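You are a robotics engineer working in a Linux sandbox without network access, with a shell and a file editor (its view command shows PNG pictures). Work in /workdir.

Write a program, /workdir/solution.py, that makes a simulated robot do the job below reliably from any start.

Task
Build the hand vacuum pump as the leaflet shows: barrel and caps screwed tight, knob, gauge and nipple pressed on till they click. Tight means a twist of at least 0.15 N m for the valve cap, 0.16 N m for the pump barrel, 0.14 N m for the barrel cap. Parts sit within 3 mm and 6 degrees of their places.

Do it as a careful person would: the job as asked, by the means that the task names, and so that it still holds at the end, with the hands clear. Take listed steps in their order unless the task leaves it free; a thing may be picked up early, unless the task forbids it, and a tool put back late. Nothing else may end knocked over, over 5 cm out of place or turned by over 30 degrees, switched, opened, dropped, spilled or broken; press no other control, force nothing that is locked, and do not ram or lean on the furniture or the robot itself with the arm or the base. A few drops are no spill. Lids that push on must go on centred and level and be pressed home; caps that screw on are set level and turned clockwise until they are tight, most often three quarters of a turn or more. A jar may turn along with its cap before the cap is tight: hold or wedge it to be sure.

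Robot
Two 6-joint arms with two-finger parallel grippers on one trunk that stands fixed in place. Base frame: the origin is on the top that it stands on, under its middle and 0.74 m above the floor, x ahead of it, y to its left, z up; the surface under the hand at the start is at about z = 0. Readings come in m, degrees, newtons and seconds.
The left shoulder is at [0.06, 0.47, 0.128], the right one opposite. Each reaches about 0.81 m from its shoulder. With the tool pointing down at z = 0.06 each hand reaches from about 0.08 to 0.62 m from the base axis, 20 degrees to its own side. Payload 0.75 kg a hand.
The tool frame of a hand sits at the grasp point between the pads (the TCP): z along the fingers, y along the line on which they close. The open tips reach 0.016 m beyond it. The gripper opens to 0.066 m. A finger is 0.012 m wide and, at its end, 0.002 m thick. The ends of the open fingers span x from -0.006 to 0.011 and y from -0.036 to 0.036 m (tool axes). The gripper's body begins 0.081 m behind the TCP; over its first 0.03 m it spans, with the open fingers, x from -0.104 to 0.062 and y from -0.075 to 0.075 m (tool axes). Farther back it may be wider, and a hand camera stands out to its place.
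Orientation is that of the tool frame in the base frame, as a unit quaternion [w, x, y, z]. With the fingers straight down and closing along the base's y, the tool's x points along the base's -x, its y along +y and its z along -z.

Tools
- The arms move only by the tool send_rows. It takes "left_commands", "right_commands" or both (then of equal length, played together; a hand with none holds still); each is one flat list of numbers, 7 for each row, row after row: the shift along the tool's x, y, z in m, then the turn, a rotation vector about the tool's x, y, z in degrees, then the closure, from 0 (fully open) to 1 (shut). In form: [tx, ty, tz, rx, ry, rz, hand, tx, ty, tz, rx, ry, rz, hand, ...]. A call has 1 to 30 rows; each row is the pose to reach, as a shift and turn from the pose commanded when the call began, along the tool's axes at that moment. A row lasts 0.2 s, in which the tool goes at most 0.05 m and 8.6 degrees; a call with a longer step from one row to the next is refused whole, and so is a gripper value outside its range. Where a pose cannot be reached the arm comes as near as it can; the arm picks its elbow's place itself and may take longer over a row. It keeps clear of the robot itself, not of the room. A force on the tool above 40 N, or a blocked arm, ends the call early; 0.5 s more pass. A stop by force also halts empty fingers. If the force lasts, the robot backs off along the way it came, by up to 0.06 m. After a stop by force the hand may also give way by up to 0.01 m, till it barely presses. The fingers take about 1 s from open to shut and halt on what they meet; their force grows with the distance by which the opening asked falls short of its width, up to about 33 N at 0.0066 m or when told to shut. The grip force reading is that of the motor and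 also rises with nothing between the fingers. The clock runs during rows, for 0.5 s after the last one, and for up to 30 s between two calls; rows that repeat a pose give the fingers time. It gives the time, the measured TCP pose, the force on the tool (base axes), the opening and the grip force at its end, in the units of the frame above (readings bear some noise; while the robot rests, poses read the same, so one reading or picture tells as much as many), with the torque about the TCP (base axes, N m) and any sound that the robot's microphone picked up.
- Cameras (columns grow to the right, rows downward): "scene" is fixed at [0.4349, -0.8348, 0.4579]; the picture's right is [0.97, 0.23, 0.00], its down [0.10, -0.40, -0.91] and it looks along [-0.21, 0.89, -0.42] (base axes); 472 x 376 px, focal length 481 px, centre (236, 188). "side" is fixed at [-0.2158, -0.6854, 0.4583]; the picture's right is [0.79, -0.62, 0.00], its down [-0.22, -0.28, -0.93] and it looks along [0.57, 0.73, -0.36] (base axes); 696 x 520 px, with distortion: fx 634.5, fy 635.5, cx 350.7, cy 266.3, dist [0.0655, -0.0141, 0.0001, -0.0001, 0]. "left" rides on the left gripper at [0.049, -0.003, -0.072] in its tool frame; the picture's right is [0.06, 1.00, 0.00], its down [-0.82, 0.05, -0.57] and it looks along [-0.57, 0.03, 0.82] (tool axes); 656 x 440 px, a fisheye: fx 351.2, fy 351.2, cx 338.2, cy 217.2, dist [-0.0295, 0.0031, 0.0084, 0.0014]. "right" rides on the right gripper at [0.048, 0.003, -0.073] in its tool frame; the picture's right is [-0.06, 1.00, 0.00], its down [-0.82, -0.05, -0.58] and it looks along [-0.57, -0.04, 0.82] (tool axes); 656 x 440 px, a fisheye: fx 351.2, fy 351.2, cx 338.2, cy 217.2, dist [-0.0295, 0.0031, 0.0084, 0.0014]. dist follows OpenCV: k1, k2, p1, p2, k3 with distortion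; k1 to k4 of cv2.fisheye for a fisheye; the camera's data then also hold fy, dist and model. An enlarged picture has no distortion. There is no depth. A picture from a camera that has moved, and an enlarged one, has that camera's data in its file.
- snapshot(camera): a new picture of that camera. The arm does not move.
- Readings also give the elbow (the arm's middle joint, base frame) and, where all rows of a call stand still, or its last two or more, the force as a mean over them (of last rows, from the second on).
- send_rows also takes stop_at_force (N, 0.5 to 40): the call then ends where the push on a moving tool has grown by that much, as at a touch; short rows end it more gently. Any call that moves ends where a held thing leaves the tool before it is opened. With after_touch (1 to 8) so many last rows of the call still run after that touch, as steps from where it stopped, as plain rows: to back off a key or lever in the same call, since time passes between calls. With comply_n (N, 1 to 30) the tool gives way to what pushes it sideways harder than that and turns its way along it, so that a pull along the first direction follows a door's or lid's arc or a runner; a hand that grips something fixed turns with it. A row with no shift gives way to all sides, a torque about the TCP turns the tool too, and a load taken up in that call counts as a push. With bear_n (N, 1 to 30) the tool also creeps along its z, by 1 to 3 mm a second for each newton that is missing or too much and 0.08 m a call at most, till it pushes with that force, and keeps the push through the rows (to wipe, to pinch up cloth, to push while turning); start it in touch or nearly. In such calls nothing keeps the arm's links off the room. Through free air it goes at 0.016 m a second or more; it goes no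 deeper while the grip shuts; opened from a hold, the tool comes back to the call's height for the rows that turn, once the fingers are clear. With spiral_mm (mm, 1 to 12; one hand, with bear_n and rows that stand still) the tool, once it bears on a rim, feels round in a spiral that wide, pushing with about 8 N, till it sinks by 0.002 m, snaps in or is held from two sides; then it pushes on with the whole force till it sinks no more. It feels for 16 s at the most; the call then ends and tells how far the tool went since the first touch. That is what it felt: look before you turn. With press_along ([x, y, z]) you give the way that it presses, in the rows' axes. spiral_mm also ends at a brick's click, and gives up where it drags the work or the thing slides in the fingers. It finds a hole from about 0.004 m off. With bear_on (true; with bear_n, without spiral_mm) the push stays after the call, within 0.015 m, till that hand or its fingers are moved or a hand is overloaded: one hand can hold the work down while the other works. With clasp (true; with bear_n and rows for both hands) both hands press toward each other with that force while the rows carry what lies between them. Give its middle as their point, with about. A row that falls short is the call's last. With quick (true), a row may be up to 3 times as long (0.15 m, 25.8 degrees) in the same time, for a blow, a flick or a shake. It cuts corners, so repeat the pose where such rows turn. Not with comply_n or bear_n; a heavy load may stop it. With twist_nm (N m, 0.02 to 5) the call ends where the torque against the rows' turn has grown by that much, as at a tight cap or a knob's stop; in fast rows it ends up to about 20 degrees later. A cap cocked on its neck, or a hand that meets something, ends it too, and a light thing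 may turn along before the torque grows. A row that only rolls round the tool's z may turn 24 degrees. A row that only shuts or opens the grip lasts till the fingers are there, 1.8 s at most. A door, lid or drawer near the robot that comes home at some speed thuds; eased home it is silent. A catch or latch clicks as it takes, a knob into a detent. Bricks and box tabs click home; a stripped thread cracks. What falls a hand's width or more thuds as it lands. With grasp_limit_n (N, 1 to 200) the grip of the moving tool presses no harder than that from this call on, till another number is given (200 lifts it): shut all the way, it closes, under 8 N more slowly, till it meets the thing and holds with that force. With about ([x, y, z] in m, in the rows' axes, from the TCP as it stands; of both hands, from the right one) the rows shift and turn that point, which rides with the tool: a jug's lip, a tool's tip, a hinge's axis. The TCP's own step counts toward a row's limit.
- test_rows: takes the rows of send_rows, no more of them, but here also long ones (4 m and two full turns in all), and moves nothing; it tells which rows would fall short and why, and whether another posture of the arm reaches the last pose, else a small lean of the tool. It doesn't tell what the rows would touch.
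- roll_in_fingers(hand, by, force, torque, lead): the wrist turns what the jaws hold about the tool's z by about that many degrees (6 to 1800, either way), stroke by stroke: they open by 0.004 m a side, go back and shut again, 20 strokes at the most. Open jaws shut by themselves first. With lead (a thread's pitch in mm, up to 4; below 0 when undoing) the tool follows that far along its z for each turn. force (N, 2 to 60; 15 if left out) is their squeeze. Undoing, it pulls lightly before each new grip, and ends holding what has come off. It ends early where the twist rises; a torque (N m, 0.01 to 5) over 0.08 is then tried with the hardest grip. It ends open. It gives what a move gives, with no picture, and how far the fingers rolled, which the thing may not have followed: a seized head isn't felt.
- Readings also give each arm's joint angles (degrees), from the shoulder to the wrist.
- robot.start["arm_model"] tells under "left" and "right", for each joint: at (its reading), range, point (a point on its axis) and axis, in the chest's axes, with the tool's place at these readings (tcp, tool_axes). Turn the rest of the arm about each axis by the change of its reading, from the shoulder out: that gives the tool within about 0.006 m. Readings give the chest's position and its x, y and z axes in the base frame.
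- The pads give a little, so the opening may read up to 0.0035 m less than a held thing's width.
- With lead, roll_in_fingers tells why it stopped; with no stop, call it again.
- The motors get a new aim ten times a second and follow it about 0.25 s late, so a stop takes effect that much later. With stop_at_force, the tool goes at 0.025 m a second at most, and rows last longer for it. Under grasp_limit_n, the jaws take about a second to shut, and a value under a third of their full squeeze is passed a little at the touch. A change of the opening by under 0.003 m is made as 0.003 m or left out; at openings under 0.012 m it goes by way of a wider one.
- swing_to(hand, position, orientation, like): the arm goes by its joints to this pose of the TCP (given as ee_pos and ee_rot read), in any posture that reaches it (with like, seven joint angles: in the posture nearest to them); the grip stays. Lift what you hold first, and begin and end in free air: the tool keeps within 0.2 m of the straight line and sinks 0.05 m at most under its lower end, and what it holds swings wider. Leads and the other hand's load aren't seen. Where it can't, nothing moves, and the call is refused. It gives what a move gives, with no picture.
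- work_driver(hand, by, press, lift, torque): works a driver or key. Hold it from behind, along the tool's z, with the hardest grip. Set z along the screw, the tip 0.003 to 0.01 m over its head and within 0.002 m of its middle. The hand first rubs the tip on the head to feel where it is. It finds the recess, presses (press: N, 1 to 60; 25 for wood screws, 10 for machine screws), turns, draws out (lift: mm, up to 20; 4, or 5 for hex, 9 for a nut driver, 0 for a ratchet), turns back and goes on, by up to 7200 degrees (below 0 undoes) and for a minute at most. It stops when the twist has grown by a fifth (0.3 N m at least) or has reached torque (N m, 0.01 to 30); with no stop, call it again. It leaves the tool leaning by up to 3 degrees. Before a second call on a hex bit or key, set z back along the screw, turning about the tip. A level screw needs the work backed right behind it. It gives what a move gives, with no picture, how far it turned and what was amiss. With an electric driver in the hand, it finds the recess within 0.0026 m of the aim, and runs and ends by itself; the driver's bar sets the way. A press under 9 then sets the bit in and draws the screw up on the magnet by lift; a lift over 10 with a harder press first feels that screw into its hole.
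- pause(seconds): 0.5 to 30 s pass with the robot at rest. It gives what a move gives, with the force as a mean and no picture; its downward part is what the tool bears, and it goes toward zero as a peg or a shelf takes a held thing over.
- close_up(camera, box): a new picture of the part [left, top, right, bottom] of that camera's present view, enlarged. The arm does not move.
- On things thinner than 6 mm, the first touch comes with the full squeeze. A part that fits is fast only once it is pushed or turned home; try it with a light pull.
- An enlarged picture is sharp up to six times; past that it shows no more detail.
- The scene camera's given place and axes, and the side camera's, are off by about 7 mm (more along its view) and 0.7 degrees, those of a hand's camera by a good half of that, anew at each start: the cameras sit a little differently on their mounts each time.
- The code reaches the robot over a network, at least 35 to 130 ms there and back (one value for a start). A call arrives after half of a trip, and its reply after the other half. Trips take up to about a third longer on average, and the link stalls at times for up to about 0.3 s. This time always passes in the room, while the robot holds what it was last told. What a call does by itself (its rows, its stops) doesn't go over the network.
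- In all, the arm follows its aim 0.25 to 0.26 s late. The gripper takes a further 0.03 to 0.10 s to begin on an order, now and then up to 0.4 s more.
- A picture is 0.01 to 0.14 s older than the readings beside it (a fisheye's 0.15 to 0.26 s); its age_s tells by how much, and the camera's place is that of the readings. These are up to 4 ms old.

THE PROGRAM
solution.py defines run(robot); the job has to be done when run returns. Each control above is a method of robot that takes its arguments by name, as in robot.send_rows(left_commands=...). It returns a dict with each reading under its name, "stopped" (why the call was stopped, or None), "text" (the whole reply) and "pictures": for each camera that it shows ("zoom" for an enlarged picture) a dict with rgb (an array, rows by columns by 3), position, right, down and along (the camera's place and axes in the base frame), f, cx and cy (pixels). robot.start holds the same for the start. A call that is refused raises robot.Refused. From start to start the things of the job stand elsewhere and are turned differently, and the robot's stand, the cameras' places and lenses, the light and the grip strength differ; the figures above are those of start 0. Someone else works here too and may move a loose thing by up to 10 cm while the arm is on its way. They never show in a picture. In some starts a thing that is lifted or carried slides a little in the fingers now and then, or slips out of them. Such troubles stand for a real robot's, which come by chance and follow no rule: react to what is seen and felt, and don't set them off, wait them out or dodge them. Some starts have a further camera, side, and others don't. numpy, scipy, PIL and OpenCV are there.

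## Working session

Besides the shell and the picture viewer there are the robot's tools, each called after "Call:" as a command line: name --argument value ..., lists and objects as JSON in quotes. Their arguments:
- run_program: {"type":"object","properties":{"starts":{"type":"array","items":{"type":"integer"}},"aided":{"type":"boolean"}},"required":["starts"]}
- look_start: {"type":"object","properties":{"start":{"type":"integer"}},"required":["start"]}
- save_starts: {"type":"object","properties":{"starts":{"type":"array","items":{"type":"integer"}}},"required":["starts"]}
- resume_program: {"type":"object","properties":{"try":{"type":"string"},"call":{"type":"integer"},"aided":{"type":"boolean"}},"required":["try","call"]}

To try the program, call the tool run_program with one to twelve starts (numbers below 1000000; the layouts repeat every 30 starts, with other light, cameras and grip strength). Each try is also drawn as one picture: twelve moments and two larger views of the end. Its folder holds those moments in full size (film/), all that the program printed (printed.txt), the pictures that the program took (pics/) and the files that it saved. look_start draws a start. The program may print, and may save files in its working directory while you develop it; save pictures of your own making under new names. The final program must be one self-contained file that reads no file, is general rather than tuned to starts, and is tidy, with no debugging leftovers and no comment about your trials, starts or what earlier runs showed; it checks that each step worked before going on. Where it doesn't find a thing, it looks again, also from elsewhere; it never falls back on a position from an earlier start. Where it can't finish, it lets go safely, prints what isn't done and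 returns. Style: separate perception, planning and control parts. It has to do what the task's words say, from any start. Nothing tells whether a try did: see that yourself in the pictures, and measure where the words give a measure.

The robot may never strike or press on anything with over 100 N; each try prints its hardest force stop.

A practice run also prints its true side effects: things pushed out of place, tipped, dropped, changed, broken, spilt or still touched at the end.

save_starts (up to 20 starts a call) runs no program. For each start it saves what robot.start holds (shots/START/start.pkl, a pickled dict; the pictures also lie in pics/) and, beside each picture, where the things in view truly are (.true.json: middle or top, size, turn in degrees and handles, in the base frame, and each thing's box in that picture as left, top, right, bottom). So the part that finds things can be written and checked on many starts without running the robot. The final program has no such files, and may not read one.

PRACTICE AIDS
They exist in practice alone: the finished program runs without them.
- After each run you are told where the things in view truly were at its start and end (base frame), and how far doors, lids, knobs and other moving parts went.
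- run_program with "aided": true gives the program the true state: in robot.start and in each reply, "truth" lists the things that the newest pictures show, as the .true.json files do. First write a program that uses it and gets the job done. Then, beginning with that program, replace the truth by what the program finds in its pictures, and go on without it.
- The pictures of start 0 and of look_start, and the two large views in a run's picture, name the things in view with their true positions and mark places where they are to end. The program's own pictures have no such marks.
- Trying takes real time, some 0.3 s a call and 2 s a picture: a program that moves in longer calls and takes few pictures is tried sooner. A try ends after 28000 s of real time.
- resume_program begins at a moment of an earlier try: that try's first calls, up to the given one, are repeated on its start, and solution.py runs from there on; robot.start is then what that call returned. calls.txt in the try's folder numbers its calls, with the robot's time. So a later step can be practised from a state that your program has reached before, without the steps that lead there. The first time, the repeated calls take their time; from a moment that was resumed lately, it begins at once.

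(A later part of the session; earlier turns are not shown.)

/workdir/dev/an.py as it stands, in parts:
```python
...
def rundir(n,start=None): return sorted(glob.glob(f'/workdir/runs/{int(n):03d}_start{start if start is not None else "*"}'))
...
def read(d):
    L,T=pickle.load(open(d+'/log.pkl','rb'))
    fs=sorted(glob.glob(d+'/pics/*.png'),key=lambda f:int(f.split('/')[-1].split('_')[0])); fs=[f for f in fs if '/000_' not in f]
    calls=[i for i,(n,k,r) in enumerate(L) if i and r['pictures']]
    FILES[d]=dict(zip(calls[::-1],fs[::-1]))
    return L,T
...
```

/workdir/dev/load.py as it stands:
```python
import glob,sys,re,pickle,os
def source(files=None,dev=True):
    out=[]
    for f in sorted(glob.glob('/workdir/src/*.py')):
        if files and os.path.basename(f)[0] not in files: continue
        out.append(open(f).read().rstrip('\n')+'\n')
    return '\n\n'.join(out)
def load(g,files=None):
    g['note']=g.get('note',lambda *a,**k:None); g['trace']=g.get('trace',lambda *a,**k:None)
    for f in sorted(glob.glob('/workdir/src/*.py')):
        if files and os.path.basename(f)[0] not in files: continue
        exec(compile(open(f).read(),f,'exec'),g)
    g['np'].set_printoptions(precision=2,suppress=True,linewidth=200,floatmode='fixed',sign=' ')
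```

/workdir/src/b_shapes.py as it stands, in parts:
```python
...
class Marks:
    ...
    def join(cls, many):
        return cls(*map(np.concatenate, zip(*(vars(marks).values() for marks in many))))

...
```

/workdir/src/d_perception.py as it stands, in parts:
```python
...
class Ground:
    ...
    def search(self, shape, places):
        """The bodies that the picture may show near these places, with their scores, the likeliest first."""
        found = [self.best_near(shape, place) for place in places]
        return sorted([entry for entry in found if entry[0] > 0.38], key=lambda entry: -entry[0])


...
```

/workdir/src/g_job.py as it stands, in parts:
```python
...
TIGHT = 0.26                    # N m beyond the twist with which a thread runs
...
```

```bash
cd /workdir; cat > dev/tt.py <<'E'
import re,glob,sys
for f in sorted(glob.glob('runs/0[23]*/notes.txt')):
    if int(f[5:8])<int(sys.argv[1]): continue
    cur=[]
    for l in open(f):
        if 'SCREW' in l: cur=[]; hd=l.split('SCREW')[1].split()[0]+' p'+l.split('[')[2].split()[0]
        m=re.search(r'tighten (\S+) (\S+)',l)
        if m: cur.append(m[2][1:] if m[2][0]=='0' else m[2])
        m=re.search(r'stroke (\S+) twist (\S+)',l)
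        if m and 'stopped' in l: cur.append('@'+m[1])
        m=re.search(r'TIGHT (.*) turned (\S+) twist \S+ running (\S+)',l)
        if m: print(f[5:-10].replace('start',''),m[1][:8].ljust(8),hd,m[3],' '.join(cur))
E
python3 dev/tt.py 29 | grep "valve" | cut -c1-150
```

```text
029_60 valve ca right p0.00 0.12 @1101 .32 .36 .45
029_60 valve ca left p8.00 0.14 @1088 .33 .31 .36 .35 .41
029_66 valve ca right p0.00 0.14 @1090 .37 .38 .48
029_66 valve ca left p0.00 0.14 @1107 .32 .37 .35 .31 .41
029_69 valve ca right p0.00 0.15 @1106 .28 .36 .44
029_69 valve ca right p0.00 0.15 @1093 .36 .44
029_72 valve ca left p0.00 0.12 @1085 .38
029_72 valve ca right p8.00 0.13 @1100 .46
029_77 valve ca right p0.00 0.14 @1141 .29 .37 .38 .40
029_77 valve ca left p0.00 0.14 @1104 .29 .35 .37 .41
029_78 valve ca right p0.00 0.14 @1114 .35 .37 .33 .52
029_78 valve ca left p0.00 0.12 @1102 .26 .25 .16 .27 .29 .33 .38 .35 .41
029_84 valve ca left p8.00 0.13 @1075 .33 .34 .28 .33 .29 .34 .28 .21 .18 .31 @1083 .51
029_84 valve ca right p0.00 0.12 @1106 .40
029_86 valve ca right p8.00 0.12 @1124 .35 .34 .36 .36 .35 .44
029_86 valve ca right p0.00 0.13 @1149 .31 .26 .38 .33 .39 .44
029_88 valve ca right p0.00 0.16 @1120 .33 .30 .40 .40 .50
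029_88 valve ca left p0.00 0.13 @1113 .25 .32 .38 .46
029_89 valve ca right p0.00 0.13 @1106 .31 .33 .40
029_89 valve ca left p0.00 0.13 @1142 .26 .39 .45
031_102 valve ca right p0.00 0.13 @1100 .35 .34 .45
031_102 valve ca right p8.00 0.13 @1086 .31 .35 .39 .37 .39 .45
031_104 valve ca left p0.00 0.12 @1102 .20 .19 .25 .30 .27 .29 .35 .42
031_107 valve ca right p0.00 0.15 @1108 .27 .35 .41 .47
031_107 valve ca left p0.00 0.10 @1113 .28 .25 .32 .19 .28 .27 .30 .27 .37
031_111 valve ca right p0.00 0.14 @1106 .21 .25 .33 .35 .39 .43
032_104 valve ca right p0.00 0.13 @1102 .31 .40
032_107 valve ca right p0.00 0.14 @1098 .31 .34 .40 .43
032_107 valve ca left p0.00 0.10 @1101 .39
032_111 valve ca right p0.00 0.11 @1096 .30 .28 .24 .34 .39
032_111 valve ca right p0.00 0.12 @1094 .28 .33 .32 .37 .41
032_113 valve ca left p0.00 0.12 @1098 .30 .34 .38 .42
032_121 valve ca right p0.00 0.13 @1110 .25 .32 .38 .36 .51
032_121 valve ca right p0.00 0.15 @1103 .37 .36 .49
032_125 valve ca left p0.00 0.14 @1103 .22 .27 .32 .32 .36 .38 .36 .39 .35 .02 @1109 .19 .09 .14 .12 .15 .22 .23 .15 .21 .09 @1142 .47
032_125 valve ca left p8.00 0.14 @4 .34 .32 .49
```

```bash
cd /workdir; cat > dev/tt.py <<'E'
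import re,glob,sys
for f in sorted(glob.glob('runs/0[23]*/notes.txt')):
    if int(f[5:8])<int(sys.argv[1]): continue
    cur=[]; wait=None
    for l in open(f):
        if 'SCREW' in l: cur=[]; hd=l.split('SCREW')[1].split()[0][0]+' p'+l.split('[')[2].split()[0][:-3]
        m=re.search(r'tighten (\S+) (\S+)',l)
        if m: cur.append(m[2][1:] if m[2][0]=='0' else m[2])
        m=re.search(r'stroke (\S+) twist (\S+)',l)
        if m and 'stopped' in l: cur.append('@'+m[1])
        m=re.search(r'TIGHT (.*) turned (\S+) twist \S+ running (\S+)',l)
        if m: wait=(f[5:-10].replace('start',''),m[1][:8].ljust(8),hd,m[3],' '.join(cur))
        m=re.search(r'foot \w+ support .* miss \[(.*?)\] \[(.*?)\]',l)
        if m and wait: print(*wait,'| foot %.1f %.1f yaw %.1f'%(*map(float,m[1].split()[:2]),float(m[2].split()[2]))); wait=None
E
python3 dev/tt.py 29 | sort -k2,3 -s | cut -c1-150
```

```text
029_60 barrel c r p15 0.08 @1129 .28 .39 | foot 0.1 -0.0 yaw -0.1
029_66 barrel c r p0 0.16 @1094 .42 | foot 0.2 -0.1 yaw -0.0
029_69 barrel c r p0 0.18 @1093 .42 .38 .45 | foot 0.1 0.2 yaw 0.0
029_72 barrel c l p8 0.14 @1086 .31 .29 .38 .34 .42 | foot 0.4 -0.5 yaw 0.0
029_78 barrel c r p0 0.15 @1092 .35 .35 .42 | foot 0.1 0.2 yaw 0.0
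029_84 barrel c r p8 0.12 @1093 .40 | foot -0.3 0.2 yaw -0.2
029_86 barrel c r p0 0.17 @1093 .42 .42 .44 | foot 0.3 -0.1 yaw -0.0
029_88 barrel c r p0 0.18 @1094 .37 .45 | foot -0.0 -0.1 yaw 0.0
029_89 barrel c r p0 0.14 @1115 .28 .32 .36 .38 .42 | foot 0.7 0.2 yaw 0.0
031_102 barrel c l p8 0.13 @1131 .41 | foot -0.1 0.1 yaw -0.0
031_107 barrel c r p8 0.16 @1129 .38 .37 .38 .30 .41 .48 | foot -0.0 0.0 yaw -0.0
032_125 barrel c l p0 0.14 @1075 .35 .44 | foot -0.1 -0.1 yaw 0.1
029_60 pump bar r p8 0.13 @1085 .32 .37 .38 .36 .31 .34 .50 | foot 0.2 0.0 yaw 0.0
029_66 pump bar r p0 0.14 @1082 .41 | foot -0.0 -0.0 yaw -0.0
029_69 pump bar r p0 0.18 @1069 .39 .46 | foot 0.1 0.0 yaw 0.0
029_72 pump bar l p0 0.13 @1083 .32 .40 | foot 0.4 0.1 yaw 0.0
029_78 pump bar r p0 0.14 @1085 .43 | foot 0.1 -0.2 yaw -0.0
029_84 pump bar r p8 0.12 @1087 .32 .30 .39 | foot 0.1 -0.0 yaw 0.0
029_86 pump bar r p0 0.15 @1085 .43 | foot -0.1 0.1 yaw -0.1
029_88 pump bar r p0 0.14 @1071 .38 .42 | foot -0.6 -0.0 yaw 0.0
029_89 pump bar r p0 0.15 @1084 .41 .42 | foot -0.1 0.3 yaw 0.0
031_102 pump bar l p0 0.13 @1088 .34 .34 .39 | foot 0.1 0.2 yaw -0.0
031_107 pump bar r p8 0.14 @1083 .28 .42 | foot 0.3 -0.2 yaw 0.0
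032_125 pump bar l p0 0.14 @1090 .45 | foot 0.1 -0.0 yaw 0.0
029_60 valve ca r p0 0.12 @1101 .32 .36 .45 | foot 0.2 0.1 yaw -0.0
029_60 valve ca l p8 0.14 @1088 .33 .31 .36 .35 .41 | foot -0.2 -0.1 yaw 0.0
029_66 valve ca r p0 0.14 @1090 .37 .38 .48 | foot 0.1 0.1 yaw 0.0
029_66 valve ca l p0 0.14 @1107 .32 .37 .35 .31 .41 | foot -0.2 -0.2 yaw 0.0
029_69 valve ca r p0 0.15 @1106 .28 .36 .44 | foot -0.2 -0.1 yaw 0.0
029_69 valve ca r p0 0.15 @1093 .36 .44 | foot -0.1 -0.1 yaw -0.1
029_72 valve ca l p0 0.12 @1085 .38 | foot 0.4 -0.3 yaw 0.1
029_72 valve ca r p8 0.13 @1100 .46 | foot -0.2 0.1 yaw -0.0
029_77 valve ca r p0 0.14 @1141 .29 .37 .38 .40 | foot 0.3 0.1 yaw 0.1
029_77 valve ca l p0 0.14 @1104 .29 .35 .37 .41 | foot 0.0 -0.1 yaw -0.0
029_78 valve ca r p0 0.14 @1114 .35 .37 .33 .52 | foot 0.1 -0.0 yaw -0.0
029_78 valve ca l p0 0.12 @1102 .26 .25 .16 .27 .29 .33 .38 .35 .41 | foot 0.1 -0.0 yaw -0.0
029_84 valve ca l p8 0.13 @1075 .33 .34 .28 .33 .29 .34 .28 .21 .18 .31 @1083 .51 | foot 0.1 -0.1 yaw -0.1
029_84 valve ca r p0 0.12 @1106 .40 | foot -0.1 0.0 yaw 0.1
029_86 valve ca r p8 0.12 @1124 .35 .34 .36 .36 .35 .44 | foot 0.1 0.4 yaw 0.2
029_86 valve ca r p0 0.13 @1149 .31 .26 .38 .33 .39 .44 | foot -0.2 0.2 yaw -0.1
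029_88 valve ca r p0 0.16 @1120 .33 .30 .40 .40 .50 | foot 0.1 0.2 yaw -0.1
029_88 valve ca l p0 0.13 @1113 .25 .32 .38 .46 | foot 0.1 -0.0 yaw 0.1
029_89 valve ca r p0 0.13 @1106 .31 .33 .40 | foot 0.0 -0.1 yaw 0.1
029_89 valve ca l p0 0.13 @1142 .26 .39 .45 | foot -0.2 0.1 yaw -0.0
031_102 valve ca r p0 0.13 @1100 .35 .34 .45 | foot 0.1 0.1 yaw -0.1
031_102 valve ca r p8 0.13 @1086 .31 .35 .39 .37 .39 .45 | foot -0.1 -0.1 yaw -0.0
031_104 valve ca l p0 0.12 @1102 .20 .19 .25 .30 .27 .29 .35 .42 | foot -0.1 0.1 yaw 0.2
031_107 valve ca r p0 0.15 @1108 .27 .35 .41 .47 | foot 0.3 -0.1 yaw 0.1
031_107 valve ca l p0 0.10 @1113 .28 .25 .32 .19 .28 .27 .30 .27 .37 | foot -0.1 -0.1 yaw 0.0
031_111 valve ca r p0 0.14 @1106 .21 .25 .33 .35 .39 .43 | foot -0.0 0.1 yaw -0.1
032_104 valve ca r p0 0.13 @1102 .31 .40 | foot -0.2 -0.2 yaw -0.1
032_107 valve ca r p0 0.14 @1098 .31 .34 .40 .43 | foot 0.2 -0.1 yaw 0.0
032_107 valve ca l p0 0.10 @1101 .39 | foot -0.1 -0.0 yaw 0.0
032_111 valve ca r p0 0.11 @1096 .30 .28 .24 .34 .39 | foot -0.0 -0.0 yaw -0.1
032_111 valve ca r p0 0.12 @1094 .28 .33 .32 .37 .41 | foot -0.3 -0.3 yaw 0.1
032_113 valve ca l p0 0.12 @1098 .30 .34 .38 .42 | foot 0.1 0.9 yaw -0.4
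032_121 valve ca r p0 0.13 @1110 .25 .32 .38 .36 .51 | foot 0.4 -0.2 yaw 0.0
032_121 valve ca r p0 0.15 @1103 .37 .36 .49 | foot -0.3 0.1 yaw -0.0
032_125 valve ca l p0 0.14 @1103 .22 .27 .32 .32 .36 .38 .36 .39 .35 .02 @1109 .19 .09 .14 .12 .15 .22 .23 .15 .21 .09 @1142 .47 | foot -0.0 0.4 yaw -
032_125 valve ca l p8 0.14 @4 .34 .32 .49 | foot -0.2 0.2 yaw -0.0
```

```bash
cd /workdir; sed -n 395,403p runs/032_start125/calls.txt | cut -c1-150; cd dev; python3 - <<'E'
from an import *
L,T=read(rundir(32,125)[0])
for i in (373,378,434,439,454):
    print(i,[t for t in L[i][2]['truth'] if t['name']=='valve cap'])
print(np.array(L[400][1]['left_commands']).reshape(-1,7)[[0,1,18,19,20,29]])
E
```

```text
395 568.9 s send_rows
396 570.3 s send_rows
397 571.3 s send_rows
398 575.9 s send_rows
399 577.1 s send_rows
400 584.6 s send_rows
401 585.4 s send_rows
402 586.2 s send_rows
403 587.0 s send_rows
373 [{'name': 'valve cap', 'centre': [0.371, 0.002, 0.034], 'size': [0.032, 0.032, 0.029], 'yaw': 144.0, 'tilt': 0, 'foot_top_z': [0.02, 0.049]}, {'name': 'valve cap', 'centre': [0.259, 0.079, 0.039], 'size': [0.032, 0.032, 0.029], 'yaw': -67.0, 'tilt': 0, 'foot_top_z': [0.024, 0.053]}]
378 [{'name': 'valve cap', 'centre': [0.371, 0.002, 0.034], 'size': [0.032, 0.032, 0.029], 'yaw': 144.0, 'tilt': 0, 'foot_top_z': [0.02, 0.049]}, {'name': 'valve cap', 'centre': [0.259, 0.079, 0.039], 'size': [0.032, 0.032, 0.029], 'yaw': -67.0, 'tilt': 0, 'foot_top_z': [0.024, 0.053]}]
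434 [{'name': 'valve cap', 'centre': [0.352, 0.017, 0.034], 'size': [0.032, 0.032, 0.029], 'yaw': 130.0, 'tilt': 0, 'foot_top_z': [0.02, 0.049]}, {'name': 'valve cap', 'centre': [0.26, 0.118, 0.034], 'size': [0.032, 0.032, 0.029], 'yaw': -116.0, 'tilt': 0, 'foot_top_z': [0.02, 0.049]}]
439 [{'name': 'valve cap', 'centre': [0.352, 0.017, 0.034], 'size': [0.032, 0.032, 0.029], 'yaw': 130.0, 'tilt': 0, 'foot_top_z': [0.02, 0.049]}, {'name': 'valve cap', 'centre': [0.26, 0.118, 0.034], 'size': [0.032, 0.032, 0.029], 'yaw': -116.0, 'tilt': 0, 'foot_top_z': [0.02, 0.049]}]
454 [{'name': 'valve cap', 'centre': [0.352, 0.017, 0.034], 'size': [0.032, 0.032, 0.029], 'yaw': 130.0, 'tilt': 0, 'foot_top_z': [0.02, 0.049]}, {'name': 'valve cap', 'centre': [0.26, 0.118, 0.034], 'size': [0.032, 0.032, 0.029], 'yaw': -115.0, 'tilt': 0, 'foot_top_z': [0.02, 0.049]}]
[[  -0.00    0.00    0.00   -0.31   -0.43    4.70    1.00]
 [  -0.00    0.00    0.01   -0.62   -0.86    9.40    1.00]
 [  -0.00    0.00    0.00   -0.08    0.04  164.70    1.00]
 [  -0.00    0.00    0.00   -0.08    0.05  174.39    1.00]
 [  -0.00    0.00    0.00    0.08   -0.06 -175.91    1.00]
 [  -0.00    0.00    0.00    0.01   -0.07  -88.67    1.00]]
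```

```bash
cd /workdir/dev; python3 - <<'E'
from an import *
L,T=read(rundir(32,125)[0])
rows=L[400][1]['left_commands'][:7*20]
open('../solution.py','w').write('''
import numpy as np
from scipy.spatial.transform import Rotation
ROWS=%r
def run(robot):
    r=robot.send_rows(left_commands=ROWS)
    for k in range(34):
        p=robot.snapshot(camera='side' if 'side' in robot.start['pictures'] else 'scene')
        w,x,y,z=r['left_ee_rot']; R=Rotation.from_quat([x,y,z,w]).as_matrix()
        caps=[(t['yaw'],t['foot_top_z'][0]) for t in p['truth'] if t['name']=='valve cap' and t['centre'][1]>0.04]; f=[t['yaw'] for t in p['truth'] if t['name']=='pump foot']
        print('%%.1f %%.2f'%%(np.degrees(np.arctan2(-R[0,1],R[1,1])),-np.dot(r['left_torque'],R[:,2])),caps,f,r['left_gripper_width'])
        r=robot.send_rows(left_commands=[0,0,0,0,0,2.5,1])
''' % (rows,))
E
```

```text
(no output)
```

Call:
resume_program --try "032_start125" --call 399 --aided true

```text
start 125: the program ran to its end; ended at 613 s after 69 calls; force stops 0; side effects: pump cap1 is still touched; picture: runs/033_start125/film.png
truly, at the start (base frame, m): pump foot middle [0.329, 0.06, 0.018], turned 146.0 degrees; air filter middle [0.27, 0.292, 0.017], turned -90.0 degrees; inlet valve middle [0.358, 0.292, 0.017], turned -90.0 degrees; outlet valve middle [0.446, 0.292, 0.017], turned -90.0 degrees; piston spring middle [0.27, -0.132, 0.025], turned -90.0 degrees; piston middle [0.446, -0.132, 0.041], turned -90.0 degrees; valve cap middle [0.309, 0.387, 0.019], turned 168.0 degrees; valve cap middle [0.358, 0.388, 0.019], turned -90.0 degrees; pump barrel middle [0.446, -0.228, 0.049], turned -90.0 degrees; barrel cap middle [0.358, -0.228, 0.014], turned -90.0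 degrees; pump knob middle [0.358, -0.132, 0.021], turned -90.0 degrees; vacuum gauge middle [0.27, -0.228, 0.019], turned -90.0 degrees; hose nipple middle [0.446, 0.388, 0.021], turned -90.0 degrees; dishcloth middle [0.322, -0.521, 0.018], its own corners [[0.313, -0.433, 0.003], [0.255, -0.556, 0.001], [0.365, -0.616, 0.001], [0.408, -0.407, 0.001]], 29% lying open; pump valve tray middle [0.37, 0.34, 0.006], turned -90.0 degrees; hand pump leaflet middle [0.627, 0.36, 0.133], turned -90.0 degrees
truly, at the end (base frame, m): pump foot middle [0.328, 0.06, 0.018], turned 145.0 degrees; air filter middle [0.27, 0.292, 0.017], turned -90.0 degrees; inlet valve middle [0.371, 0.001, 0.031], turned 101.0 degrees; outlet valve middle [0.259, 0.079, 0.031], turned -90.0 degrees; piston spring middle [0.27, -0.132, 0.025], turned -90.0 degrees; piston middle [0.446, -0.132, 0.041], turned -90.0 degrees; valve cap middle [0.371, 0.002, 0.034], turned 144.0 degrees; valve cap middle [0.259, 0.079, 0.034], turned -108.0 degrees; pump barrel middle [0.446, -0.228, 0.049], turned -90.0 degrees; barrel cap middle [0.358, -0.228, 0.014], turned -90.0 degrees; pump knob middle [0.358, -0.132, 0.021], turned -90.0 degrees; vacuum gauge middle [0.27, -0.228, 0.019], turned -90.0 degrees; hose nipple middle [0.446, 0.388, 0.021], turned -90.0 degrees; dishcloth middle [0.322, -0.521, 0.018], its own corners [[0.313, -0.433, 0.003], [0.255, -0.556, 0.001], [0.365, -0.616, 0.001], [0.408, -0.407, 0.001]], 29% lying open; pump valve tray middle [0.37, 0.34, 0.006], turned -90.0 degrees; pump barrel tray middle [0.37, -0.18, 0.006], turned -90.0 degrees
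-90.3 0.13 [(-61.0, 0.02)] [145.0] 0.0309
-93.2 0.14 [(-63.0, 0.02)] [145.0] 0.0309
-95.5 0.16 [(-66.0, 0.02)] [145.0] 0.0309
-98.0 0.13 [(-68.0, 0.02)] [145.0] 0.0309
-100.7 0.13 [(-71.0, 0.02)] [145.0] 0.0309
-103.1 0.13 [(-73.0, 0.02)] [145.0] 0.0309
-105.4 0.08 [(-76.0, 0.02)] [145.0] 0.0309
-108.1 0.15 [(-78.0, 0.02)] [145.0] 0.0309
-110.2 0.17 [(-81.0, 0.02)] [145.0] 0.0309
-112.7 0.19 [(-83.0, 0.02)] [145.0] 0.0309
-115.2 0.28 [(-85.0, 0.02)] [145.0] 0.0309
-117.6 0.30 [(-88.0, 0.02)] [145.0] 0.0309
-120.1 0.26 [(-90.0, 0.02)] [145.0] 0.0309
-122.4 0.38 [(-92.0, 0.02)] [145.0] 0.0309
-124.8 0.32 [(-94.0, 0.02)] [145.0] 0.0309
-127.2 0.39 [(-96.0, 0.02)] [145.0] 0.0309
-129.5 0.44 [(-97.0, 0.02)] [145.0] 0.0309
-132.2 0.35 [(-99.0, 0.02)] [145.0] 0.0309
-134.9 0.37 [(-99.0, 0.02)] [145.0] 0.0309
-137.2 0.39 [(-100.0, 0.02)] [145.0] 0.0309
-140.2 0.29 [(-100.0, 0.02)] [145.0] 0.0307
-142.4 0.28 [(-100.0, 0.02)] [145.0] 0.0304
-144.9 0.31 [(-100.0, 0.02)] [145.0] 0.0302
-147.0 0.41 [(-100.0, 0.02)] [145.0] 0.0302
-149.8 0.37 [(-101.0, 0.02)] [145.0] 0.0301
-152.1 0.44 [(-102.0, 0.02)] [145.0] 0.0302
-154.8 0.50 [(-103.0, 0.02)] [145.0] 0.0302
-156.8 0.48 [(-105.0, 0.02)] [145.0] 0.0302
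-159.4 0.43 [(-106.0, 0.02)] [145.0] 0.0302
-161.9 0.50 [(-107.0, 0.02)] [145.0] 0.0302
-164.4 0.50 [(-108.0, 0.02)] [145.0] 0.0304
-167.1 0.46 [(-108.0, 0.02)] [145.0] 0.0305
-169.9 0.21 [(-108.0, 0.02)] [145.0] 0.0302
-172.3 0.28 [(-108.0, 0.02)] [145.0] 0.03
```

```bash
cd /workdir; for f in runs/0[12][0-9]*/notes.txt runs/03*/notes.txt; do grep -H "left the tool" $f | sed 's/notes.txt//; s/send_rows >> //; s/; the commanded.*//' ; done | cut -c1-130; ls -d runs/0[12][0-9]*/notes.txt runs/03*/notes.txt | wc -l; grep -c "TIGHT barrel cap" runs/0[123]*/notes.txt | grep -vc ":0"
```

```text
runs/011_start10/:[47] stopped in row 4 (right hand): the held thing left the tool
runs/011_start10/:[47] STOP stopped in row 4 (right hand): the held thing left the tool
runs/017_start10/:[132] stopped in row 3 (right hand): the held thing left the tool
runs/017_start10/:[132] STOP stopped in row 3 (right hand): the held thing left the tool
runs/026_start38/:[202] stopped in row 4 (left hand): the held thing left the tool
runs/026_start38/:[202]   stroke 1199 twist 0.10 idle 0.16 w 0.0 [-16.61 -10.52   0.25] stopped in row 4 (left hand): the held thi
runs/026_start38/:[262] stopped in row 6 (left hand): the held thing left the tool
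runs/026_start38/:[262]   stroke 40 twist 0.15 idle 0.10 w 0.0 [-15.57 -10.35  -0.03] stopped in row 6 (left hand): the held thing
runs/026_start40/:[185] stopped in row 10 (left hand): the held thing left the tool
runs/026_start40/:[185]   stroke 1163 twist 0.09 idle 0.10 w 0.0 [14.23 -0.19 -0.42] stopped in row 10 (left hand): the held thing
runs/026_start40/:[463] stopped in row 1 (right hand): the held thing left the tool
runs/026_start40/:[464] stopped in row 1 (right hand): the held thing left the tool
runs/029_start77/:[403] stopped in row 9 (right hand): the held thing left the tool
runs/032_start113/:[504] stopped in row 8 (left hand): the held thing left the tool
runs/032_start115/:[156] stopped in row 5 (left hand): the held thing left the tool
runs/032_start125/:[323] stopped in row 6 (left hand): the held thing left the tool
runs/032_start125/:[417] stopped in row 1 (left hand): the held thing left the tool
67
17
```

```bash
cd /workdir; grep -H " stray " runs/03[0-2]*/notes.txt | sed -E 's/runs\/0//; s/_start/_/; s/\/notes.txt:/ /; s/ +/ /g; s/\[ /[/g; s/stray //; s/match //; s/([0-9])\.[0-9]{2}( |\])/&/g' | grep -v "tilt 9[0-9]" | awk '{print}' | cut -c1-150 | head -120
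```

```text
31_102 [265] outlet valve 0.93 [341.30 174.64 17.42] [-0.00 0.00 1.00] False TRUE outlet valve [2.00 2.00 0.00] z 4 tilt 0
31_102 [267] outlet valve 0.81 [338.19 177.95 30.02] [-0.58 0.62 0.53] False TRUE outlet valve [-1.00 5.00 13.00] z 4 tilt 0
31_102 [269] outlet valve 0.80 [339.58 176.53 28.39] [-0.58 0.64 0.50] False TRUE outlet valve [1.00 4.00 11.00] z 4 tilt 0
31_102 [313] valve cap 0.92 [277.00 299.62 18.14] [-0.00 0.00 1.00] False TRUE valve cap [2.00 -0.00 -1.00] z 4 tilt 0
31_102 [315] valve cap 0.81 [277.15 301.18 15.18] [-0.59 0.81 0.00] False TRUE valve cap [2.00 1.00 -4.00] z 4 tilt 0
31_102 [317] valve cap 0.51 [274.89 301.65 17.92] [-0.85 -0.52 0.00] False TRUE valve cap [-0.00 2.00 -1.00] z 4 tilt 0
31_102 [319] valve cap 0.69 [275.47 300.69 19.63] [-0.69 0.53 0.50] False TRUE valve cap [0.00 1.00 1.00] z 4 tilt 0
31_102 [321] valve cap 0.15 [253.46 387.07 43.55] [-0.00 -0.00 -1.00] False TRUE valve cap [0.00 2.00 29.00] z 0 tilt 0
31_102 [685] piston 0.88 [339.81 -315.74 55.52] [0.26 -0.23 -0.94] False TRUE barrel cap [-18.00 12.00 42.00] z 4 tilt 0
31_102 [696] piston 0.51 [355.75 -327.66 39.21] [-0.34 -0.03 0.94] False TRUE barrel cap [-2.00 0.00 25.00] z 4 tilt 0
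31_102 [698] piston 0.79 [337.35 -325.17 84.70] [0.26 0.22 -0.94] False TRUE barrel cap [-21.00 3.00 71.00] z 4 tilt 0
31_102 [709] piston 0.87 [317.28 -342.31 70.08] [0.45 0.30 -0.84] False TRUE barrel cap [-41.00 -14.00 56.00] z 4 tilt 0
31_102 [720] piston 0.56 [348.90 -324.98 50.13] [0.45 0.28 -0.85] False TRUE barrel cap [-9.00 3.00 36.00] z 4 tilt 0
31_102 [728] piston 0.54 [347.71 -330.09 46.33] [0.26 -0.23 -0.94] False TRUE barrel cap [-10.00 -2.00 32.00] z 4 tilt 0
31_102 [730] piston 0.23 [92.81 -556.47 12.59] [-0.74 -0.64 -0.21] False TRUE vacuum gauge [-177.00 -228.00 -6.00] z 4 tilt 0
31_102 [735] piston 0.71 [302.71 -111.42 9.78] [-0.37 -0.87 -0.32] False TRUE piston [6.00 4.00 -2.00] z -14 tilt 102
31_102 [737] piston 0.50 [326.18 -13.31 150.15] [0.24 0.24 -0.94] False TRUE pump barrel [-5.00 -12.00 87.00] z 18 tilt 0
31_102 [773] piston 0.81 [273.10 -217.35 12.88] [-0.98 -0.02 -0.20] False TRUE piston [4.00 3.00 -2.00] z -11 tilt 102
31_102 [775] piston 0.74 [355.33 -323.23 38.60] [-0.36 0.24 0.90] False TRUE barrel cap [-3.00 5.00 25.00] z 4 tilt 0
31_102 [809] piston 0.88 [270.47 -207.70 39.13] [-0.00 -0.00 1.00] False TRUE piston [3.00 2.00 -2.00] z 4 tilt 0
31_102 [811] piston 0.80 [349.96 -328.77 42.70] [0.45 -0.28 -0.85] False TRUE barrel cap [-8.00 -1.00 29.00] z 4 tilt 0
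31_104 [140] inlet valve 0.89 [336.79 107.80 30.52] [-0.00 0.00 1.00] False TRUE inlet valve [3.00 -4.00 -0.00] z 18 tilt 0
31_104 [142] inlet valve 0.66 [336.28 108.29 31.62] [0.58 -0.81 0.13] False TRUE inlet valve [2.00 -4.00 1.00] z 18 tilt 0
31_104 [144] inlet valve 0.80 [340.55 102.77 33.79] [-0.48 0.63 0.62] False TRUE inlet valve [7.00 -9.00 3.00] z 18 tilt 0
31_107 [176] valve cap 0.91 [312.70 259.99 17.19] [-0.00 0.00 1.00] False TRUE valve cap [3.00 -1.00 -2.00] z 4 tilt 0
31_107 [178] valve cap 0.64 [308.76 264.21 26.97] [-0.50 0.50 0.71] False TRUE valve cap [-1.00 3.00 8.00] z 4 tilt 0
31_107 [180] valve cap 0.37 [313.38 258.21 19.46] [-0.86 -0.51 -0.00] False TRUE valve cap [3.00 -3.00 0.00] z 4 tilt 0
31_107 [182] valve cap 0.78 [201.31 285.19 44.80] [0.00 -0.00 1.00] False TRUE valve cap [7.00 4.00 26.00] z 4 tilt 0
31_107 [184] valve cap 0.63 [309.65 264.48 21.93] [-0.57 0.65 0.50] False TRUE valve cap [-0.00 3.00 3.00] z 4 tilt 0
31_111 [113] outlet valve 0.92 [428.05 154.01 17.18] [0.00 0.00 1.00] False TRUE outlet valve [2.00 3.00 0.00] z 4 tilt 0
31_111 [115] outlet valve 0.77 [431.22 152.19 21.85] [0.74 -0.41 -0.53] False TRUE outlet valve [5.00 1.00 5.00] z 4 tilt 0
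31_111 [365] valve cap 0.74 [378.71 -4.90 12.29] [0.00 0.00 -1.00] False TRUE valve cap [6.00 5.00 -3.00] z 0 tilt 180
31_111 [367] valve cap 0.38 [376.24 -10.23 16.39] [-0.42 -0.91 0.00] False TRUE valve cap [3.00 -0.00 1.00] z 0 tilt 180
32_104 [117] inlet valve 0.87 [342.57 105.35 30.41] [0.00 -0.00 -1.00] TRUE inlet valve [4.00 -5.00 -1.00] z 18 tilt 0
32_104 [118] inlet valve 0.86 [342.65 105.28 30.32] [-0.00 0.00 1.00] TRUE inlet valve [4.00 -5.00 -1.00] z 18 tilt 0
32_104 [119] inlet valve 0.50 [344.97 102.06 29.13] [0.59 -0.80 -0.00] TRUE inlet valve [6.00 -8.00 -2.00] z 18 tilt 0
32_104 [120] inlet valve 0.51 [344.74 102.40 29.44] [-0.59 0.80 0.00] TRUE inlet valve [6.00 -8.00 -2.00] z 18 tilt 0
32_104 [282] valve cap 0.95 [343.32 232.98 15.11] [0.00 0.00 -1.00] TRUE valve cap [6.00 -5.00 -4.00] z 4 tilt 180
32_104 [283] valve cap 0.94 [343.17 233.11 18.77] [-0.00 0.00 1.00] TRUE valve cap [6.00 -5.00 -0.00] z 4 tilt 180
32_104 [284] valve cap 0.81 [340.11 234.65 19.22] [-0.88 0.48 0.00] TRUE valve cap [3.00 -3.00 0.00] z 4 tilt 180
32_104 [285] valve cap 0.57 [341.70 234.02 20.70] [0.86 -0.51 0.00] TRUE valve cap [5.00 -4.00 2.00] z 4 tilt 180
32_104 [288] valve cap 0.80 [339.98 234.62 19.41] [-0.89 0.45 0.00] TRUE valve cap [3.00 -3.00 0.00] z 4 tilt 180
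32_104 [289] valve cap 0.56 [341.61 234.13 20.91] [0.86 -0.51 0.00] TRUE valve cap [5.00 -4.00 2.00] z 4 tilt 180
32_104 [290] valve cap 0.79 [340.01 234.51 19.37] [-0.89 0.46 0.00] TRUE valve cap [3.00 -3.00 0.00] z 4 tilt 180
32_104 [291] valve cap 0.57 [341.70 233.96 20.80] [0.87 -0.50 0.00] TRUE valve cap [5.00 -4.00 2.00] z 4 tilt 180
32_107 [176] valve cap 0.91 [315.45 262.42 17.02] [-0.01 -0.00 1.00] TRUE valve cap [3.00 -1.00 -2.00] z 4 tilt 0
32_107 [177] valve cap 0.62 [315.64 262.27 12.08] [0.00 0.00 -1.00] TRUE valve cap [4.00 -1.00 -7.00] z 4 tilt 0
32_107 [178] valve cap 0.65 [311.66 266.61 26.30] [-0.49 0.50 0.71] TRUE valve cap [-0.00 4.00 7.00] z 4 tilt 0
32_107 [179] valve cap 0.51 [315.24 262.42 15.51] [0.56 -0.44 -0.71] TRUE valve cap [3.00 -1.00 -3.00] z 4 tilt 0
32_107 [180] valve cap 0.77 [201.04 284.88 41.71] [0.00 -0.00 1.00] TRUE valve cap [7.00 4.00 23.00] z 4 tilt 0
32_107 [181] valve cap 0.52 [201.85 285.62 41.17] [-0.00 -0.00 -1.00] TRUE valve cap [8.00 5.00 22.00] z 4 tilt 0
32_107 [184] valve cap 0.64 [311.76 267.07 23.27] [-0.59 0.63 0.50] TRUE valve cap [-0.00 4.00 4.00] z 4 tilt 0
32_107 [430] piston spring 0.60 [382.85 -224.77 30.19] [0.44 -0.29 -0.85] TRUE piston [-13.00 7.00 -11.00] z 4 tilt 0
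32_107 [431] piston spring 0.60 [382.60 -224.63 30.74] [-0.45 0.30 0.84] TRUE piston [-13.00 7.00 -10.00] z 4 tilt 0
32_107 [433] piston spring 0.50 [430.44 -219.38 22.52] [-0.44 -0.90 0.00] TRUE piston [34.00 13.00 -18.00] z 4 tilt 0
32_107 [434] piston spring 0.51 [280.40 -191.28 22.10] [-0.00 1.00 -0.01] TRUE pump knob [-28.00 41.00 1.00] z 4 tilt 0
32_107 [435] piston spring 0.51 [280.47 -191.20 22.06] [0.01 -1.00 0.01] TRUE pump knob [-28.00 41.00 1.00] z 4 tilt 0
32_107 [452] piston spring 0.67 [457.81 67.18 45.15] [-0.05 1.00 0.02] TRUE pump foot [78.00 74.00 27.00] z 0 tilt 0
32_107 [453] piston spring 0.69 [455.76 66.99 47.01] [0.05 -1.00 -0.02] TRUE pump foot [76.00 74.00 29.00] z 0 tilt 0
32_107 [477] piston spring 0.56 [543.36 316.79 13.96] [-0.44 0.88 0.17] TRUE hand pump leaflet [-34.00 57.00 -119.00] z 0 tilt 0
32_107 [478] piston spring 0.53 [535.57 311.66 20.30] [0.44 -0.88 -0.17] TRUE hand pump leaflet [-41.00 52.00 -113.00] z 0 tilt 0
32_107 [479] piston spring 0.59 [539.59 164.62 20.55] [0.21 0.97 -0.12] TRUE hand pump leaflet [-37.00 -95.00 -112.00] z 0 tilt 0
32_107 [484] piston spring 0.70 [510.04 83.25 7.93] [-0.11 0.99 0.08] TRUE pump foot [130.00 90.00 -10.00] z 0 tilt 0
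32_107 [485] piston spring 0.71 [508.62 82.91 9.38] [0.11 -0.99 -0.08] TRUE pump foot [129.00 90.00 -9.00] z 0 tilt 0
32_107 [487] piston spring 0.58 [485.08 67.44 21.98] [0.01 -0.99 -0.14] TRUE pump foot [105.00 74.00 4.00] z 0 tilt 0
32_107 [488] piston spring 0.53 [435.70 145.33 23.95] [-0.01 0.86 0.50] TRUE outlet valve [97.00 93.00 -7.00] z 18 tilt 0
32_107 [489] piston spring 0.54 [436.00 145.32 24.06] [0.01 -0.86 -0.51] TRUE outlet valve [97.00 93.00 -7.00] z 18 tilt 0
32_107 [503] piston spring 0.61 [540.37 315.95 13.67] [-0.45 0.88 0.17] TRUE hand pump leaflet [-37.00 56.00 -119.00] z 0 tilt 0
32_107 [504] piston spring 0.60 [539.58 315.25 14.60] [0.44 -0.88 -0.18] TRUE hand pump leaflet [-37.00 55.00 -118.00] z 0 tilt 0
32_107 [510] piston spring 0.53 [469.44 65.49 43.26] [-0.01 1.00 0.01] TRUE pump foot [89.00 72.00 25.00] z 0 tilt 0
32_107 [511] piston spring 0.54 [468.44 65.46 44.45] [0.01 -1.00 -0.01] TRUE pump foot [88.00 72.00 26.00] z 0 tilt 0
32_107 [514] piston spring 0.69 [508.23 82.80 7.59] [-0.11 0.99 0.08] TRUE pump foot [128.00 90.00 -10.00] z 0 tilt 0
32_107 [515] piston spring 0.73 [506.88 82.54 9.14] [0.12 -0.99 -0.10] TRUE pump foot [127.00 90.00 -9.00] z 0 tilt 0
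32_107 [535] piston spring 0.55 [520.11 174.18 28.48] [0.19 0.96 -0.18] TRUE hand pump leaflet [-57.00 -86.00 -105.00] z 0 tilt 0
32_107 [536] piston spring 0.54 [520.80 174.29 27.82] [-0.21 -0.96 0.17] TRUE hand pump leaflet [-56.00 -86.00 -105.00] z 0 tilt 0
32_107 [540] piston spring 0.53 [469.41 65.48 43.67] [-0.02 1.00 0.01] TRUE pump foot [89.00 72.00 26.00] z 0 tilt 0
32_107 [541] piston spring 0.54 [468.57 65.37 44.78] [0.01 -1.00 -0.01] TRUE pump foot [89.00 72.00 27.00] z 0 tilt 0
32_107 [542] piston spring 0.71 [507.20 82.66 9.14] [0.11 -0.99 -0.09] TRUE pump foot [127.00 90.00 -9.00] z 0 tilt 0
32_107 [543] piston spring 0.69 [508.49 82.79 7.41] [-0.11 0.99 0.09] TRUE pump foot [128.00 90.00 -11.00] z 0 tilt 0
32_107 [568] piston spring 0.53 [469.39 65.49 43.22] [-0.01 1.00 0.01] TRUE pump foot [89.00 72.00 25.00] z 0 tilt 0
32_107 [569] piston spring 0.53 [468.63 65.42 44.08] [0.01 -1.00 -0.01] TRUE pump foot [89.00 72.00 26.00] z 0 tilt 0
32_107 [570] piston spring 0.69 [508.24 82.67 7.56] [-0.11 0.99 0.08] TRUE pump foot [128.00 90.00 -10.00] z 0 tilt 0
32_107 [571] piston spring 0.71 [506.74 82.40 9.33] [0.11 -0.99 -0.09] TRUE pump foot [127.00 89.00 -9.00] z 0 tilt 0
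32_107 [590] piston spring 0.53 [538.94 314.67 14.42] [0.42 -0.90 -0.12] TRUE hand pump leaflet [-38.00 55.00 -119.00] z 0 tilt 0
32_107 [596] piston spring 0.53 [469.36 65.36 43.53] [-0.01 1.00 0.01] TRUE pump foot [89.00 72.00 26.00] z 0 tilt 0
32_107 [597] piston spring 0.54 [468.41 65.16 44.73] [0.01 -1.00 -0.01] TRUE pump foot [88.00 72.00 27.00] z 0 tilt 0
32_107 [600] piston spring 0.69 [508.19 82.85 7.68] [-0.11 0.99 0.08] TRUE pump foot [128.00 90.00 -10.00] z 0 tilt 0
32_107 [601] piston spring 0.71 [506.80 82.49 9.33] [0.11 -0.99 -0.09] TRUE pump foot [127.00 89.00 -9.00] z 0 tilt 0
32_111 [194] outlet valve 0.91 [352.26 95.82 17.21] [-0.00 -0.00 -1.00] TRUE outlet valve [3.00 3.00 0.00] z 4 tilt 0
32_111 [195] outlet valve 0.91 [352.28 95.72 17.20] [0.00 0.00 1.00] TRUE outlet valve [3.00 3.00 0.00] z 4 tilt 0
32_111 [196] outlet valve 0.80 [349.35 99.44 30.05] [0.54 -0.66 -0.53] TRUE outlet valve [0.00 6.00 13.00] z 4 tilt 0
32_111 [197] outlet valve 0.80 [349.32 99.47 30.10] [-0.54 0.66 0.53] TRUE outlet valve [0.00 6.00 13.00] z 4 tilt 0
32_111 [198] outlet valve 0.80 [350.76 97.80 28.00] [0.53 -0.69 -0.50] TRUE outlet valve [2.00 5.00 11.00] z 4 tilt 0
32_111 [199] outlet valve 0.80 [350.61 97.97 28.23] [-0.53 0.68 0.50] TRUE outlet valve [2.00 5.00 11.00] z 4 tilt 0
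32_113 [131] inlet valve 0.92 [210.75 -20.75 24.23] [0.53 0.85 0.01] TRUE inlet valve [-3.00 0.00 -1.00] z 15 tilt 89
32_113 [132] inlet valve 0.92 [210.76 -20.81 24.21] [-0.53 -0.85 -0.01] TRUE inlet valve [-3.00 0.00 -1.00] z 15 tilt 89
32_113 [161] inlet valve 0.61 [282.34 -222.33 61.60] [-0.71 0.01 0.71] TRUE pump knob [-26.00 10.00 41.00] z 4 tilt 0
32_113 [162] inlet valve 0.64 [285.48 -222.62 58.50] [0.71 -0.04 -0.71] TRUE pump knob [-23.00 9.00 38.00] z 4 tilt 0
32_113 [262] inlet valve 0.91 [281.53 196.60 17.58] [0.00 -0.00 -1.00] TRUE inlet valve [-3.00 2.00 1.00] z 4 tilt 0
32_113 [263] inlet valve 0.91 [281.57 196.53 17.30] [-0.00 -0.00 1.00] TRUE inlet valve [-3.00 2.00 0.00] z 4 tilt 0
32_113 [264] inlet valve 0.67 [535.65 91.08 24.51] [-0.43 0.56 0.71] TRUE outlet valve [146.00 -108.00 8.00] z 4 tilt 0
32_113 [265] inlet valve 0.69 [532.24 94.35 23.94] [0.46 -0.54 -0.71] TRUE outlet valve [142.00 -105.00 7.00] z 4 tilt 0
32_113 [266] inlet valve 0.76 [542.78 89.68 21.74] [-0.71 0.47 0.53] TRUE outlet valve [153.00 -109.00 5.00] z 4 tilt 0
32_113 [267] inlet valve 0.72 [548.13 87.39 17.58] [0.73 -0.44 -0.53] TRUE outlet valve [158.00 -112.00 1.00] z 4 tilt 0
32_113 [268] inlet valve 0.66 [543.79 88.96 21.26] [-0.80 0.32 0.50] TRUE outlet valve [154.00 -110.00 4.00] z 4 tilt 0
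32_113 [269] inlet valve 0.66 [543.40 89.30 21.49] [0.81 -0.31 -0.50] TRUE outlet valve [153.00 -110.00 4.00] z 4 tilt 0
32_113 [373] valve cap 0.88 [190.59 231.85 16.97] [-0.00 0.00 1.00] TRUE valve cap [-2.00 -0.00 -2.00] z 4 tilt 0
32_113 [374] valve cap 0.65 [190.61 231.74 13.15] [0.00 0.00 -1.00] TRUE valve cap [-2.00 -0.00 -6.00] z 4 tilt 0
32_113 [375] valve cap 0.62 [191.60 229.51 7.57] [0.13 0.93 0.34] TRUE valve cap [-1.00 -2.00 -11.00] z 4 tilt 0
32_113 [379] valve cap 0.52 [190.06 231.84 20.42] [0.99 -0.17 0.00] TRUE valve cap [-3.00 -0.00 1.00] z 4 tilt 0
32_113 [555] valve cap 0.65 [256.00 60.48 61.46] [0.00 -0.00 1.00] TRUE valve cap [-9.00 25.00 27.00] z 20 tilt 0
32_113 [591] valve cap 0.87 [279.74 192.65 7.97] [-0.00 0.00 -1.00] TRUE valve cap [-1.00 -1.00 -11.00] z 4 tilt 180
32_113 [592] valve cap 0.87 [279.01 193.79 16.84] [-0.00 0.00 1.00] TRUE valve cap [-2.00 -0.00 -2.00] z 4 tilt 180
32_113 [593] valve cap 0.62 [256.81 61.34 62.22] [0.00 -0.00 1.00] TRUE valve cap [-8.00 26.00 28.00] z 20 tilt 0
32_113 [594] valve cap 0.55 [256.58 61.48 59.52] [0.00 0.00 -1.00] TRUE valve cap [-8.00 26.00 26.00] z 20 tilt 0
32_113 [595] valve cap 0.57 [278.84 199.93 16.98] [-0.23 0.96 0.17] TRUE valve cap [-2.00 6.00 -2.00] z 4 tilt 180
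32_113 [599] valve cap 0.51 [275.67 197.99 21.86] [-0.53 0.68 0.50] TRUE valve cap [-5.00 4.00 3.00] z 4 tilt 180
32_115 [91] inlet valve 0.63 [376.36 311.57 17.16] [0.34 0.00 -0.94] TRUE inlet valve [-18.00 20.00 0.00] z 4 tilt 0
32_115 [92] inlet valve 0.83 [379.93 310.27 24.66] [-0.34 0.03 0.94] TRUE inlet valve [-14.00 18.00 8.00] z 4 tilt 0
32_115 [136] inlet valve 0.95 [388.60 307.97 12.78] [0.00 0.01 -1.00] TRUE inlet valve [-10.00 15.00 -4.00] z 4 tilt 0
```

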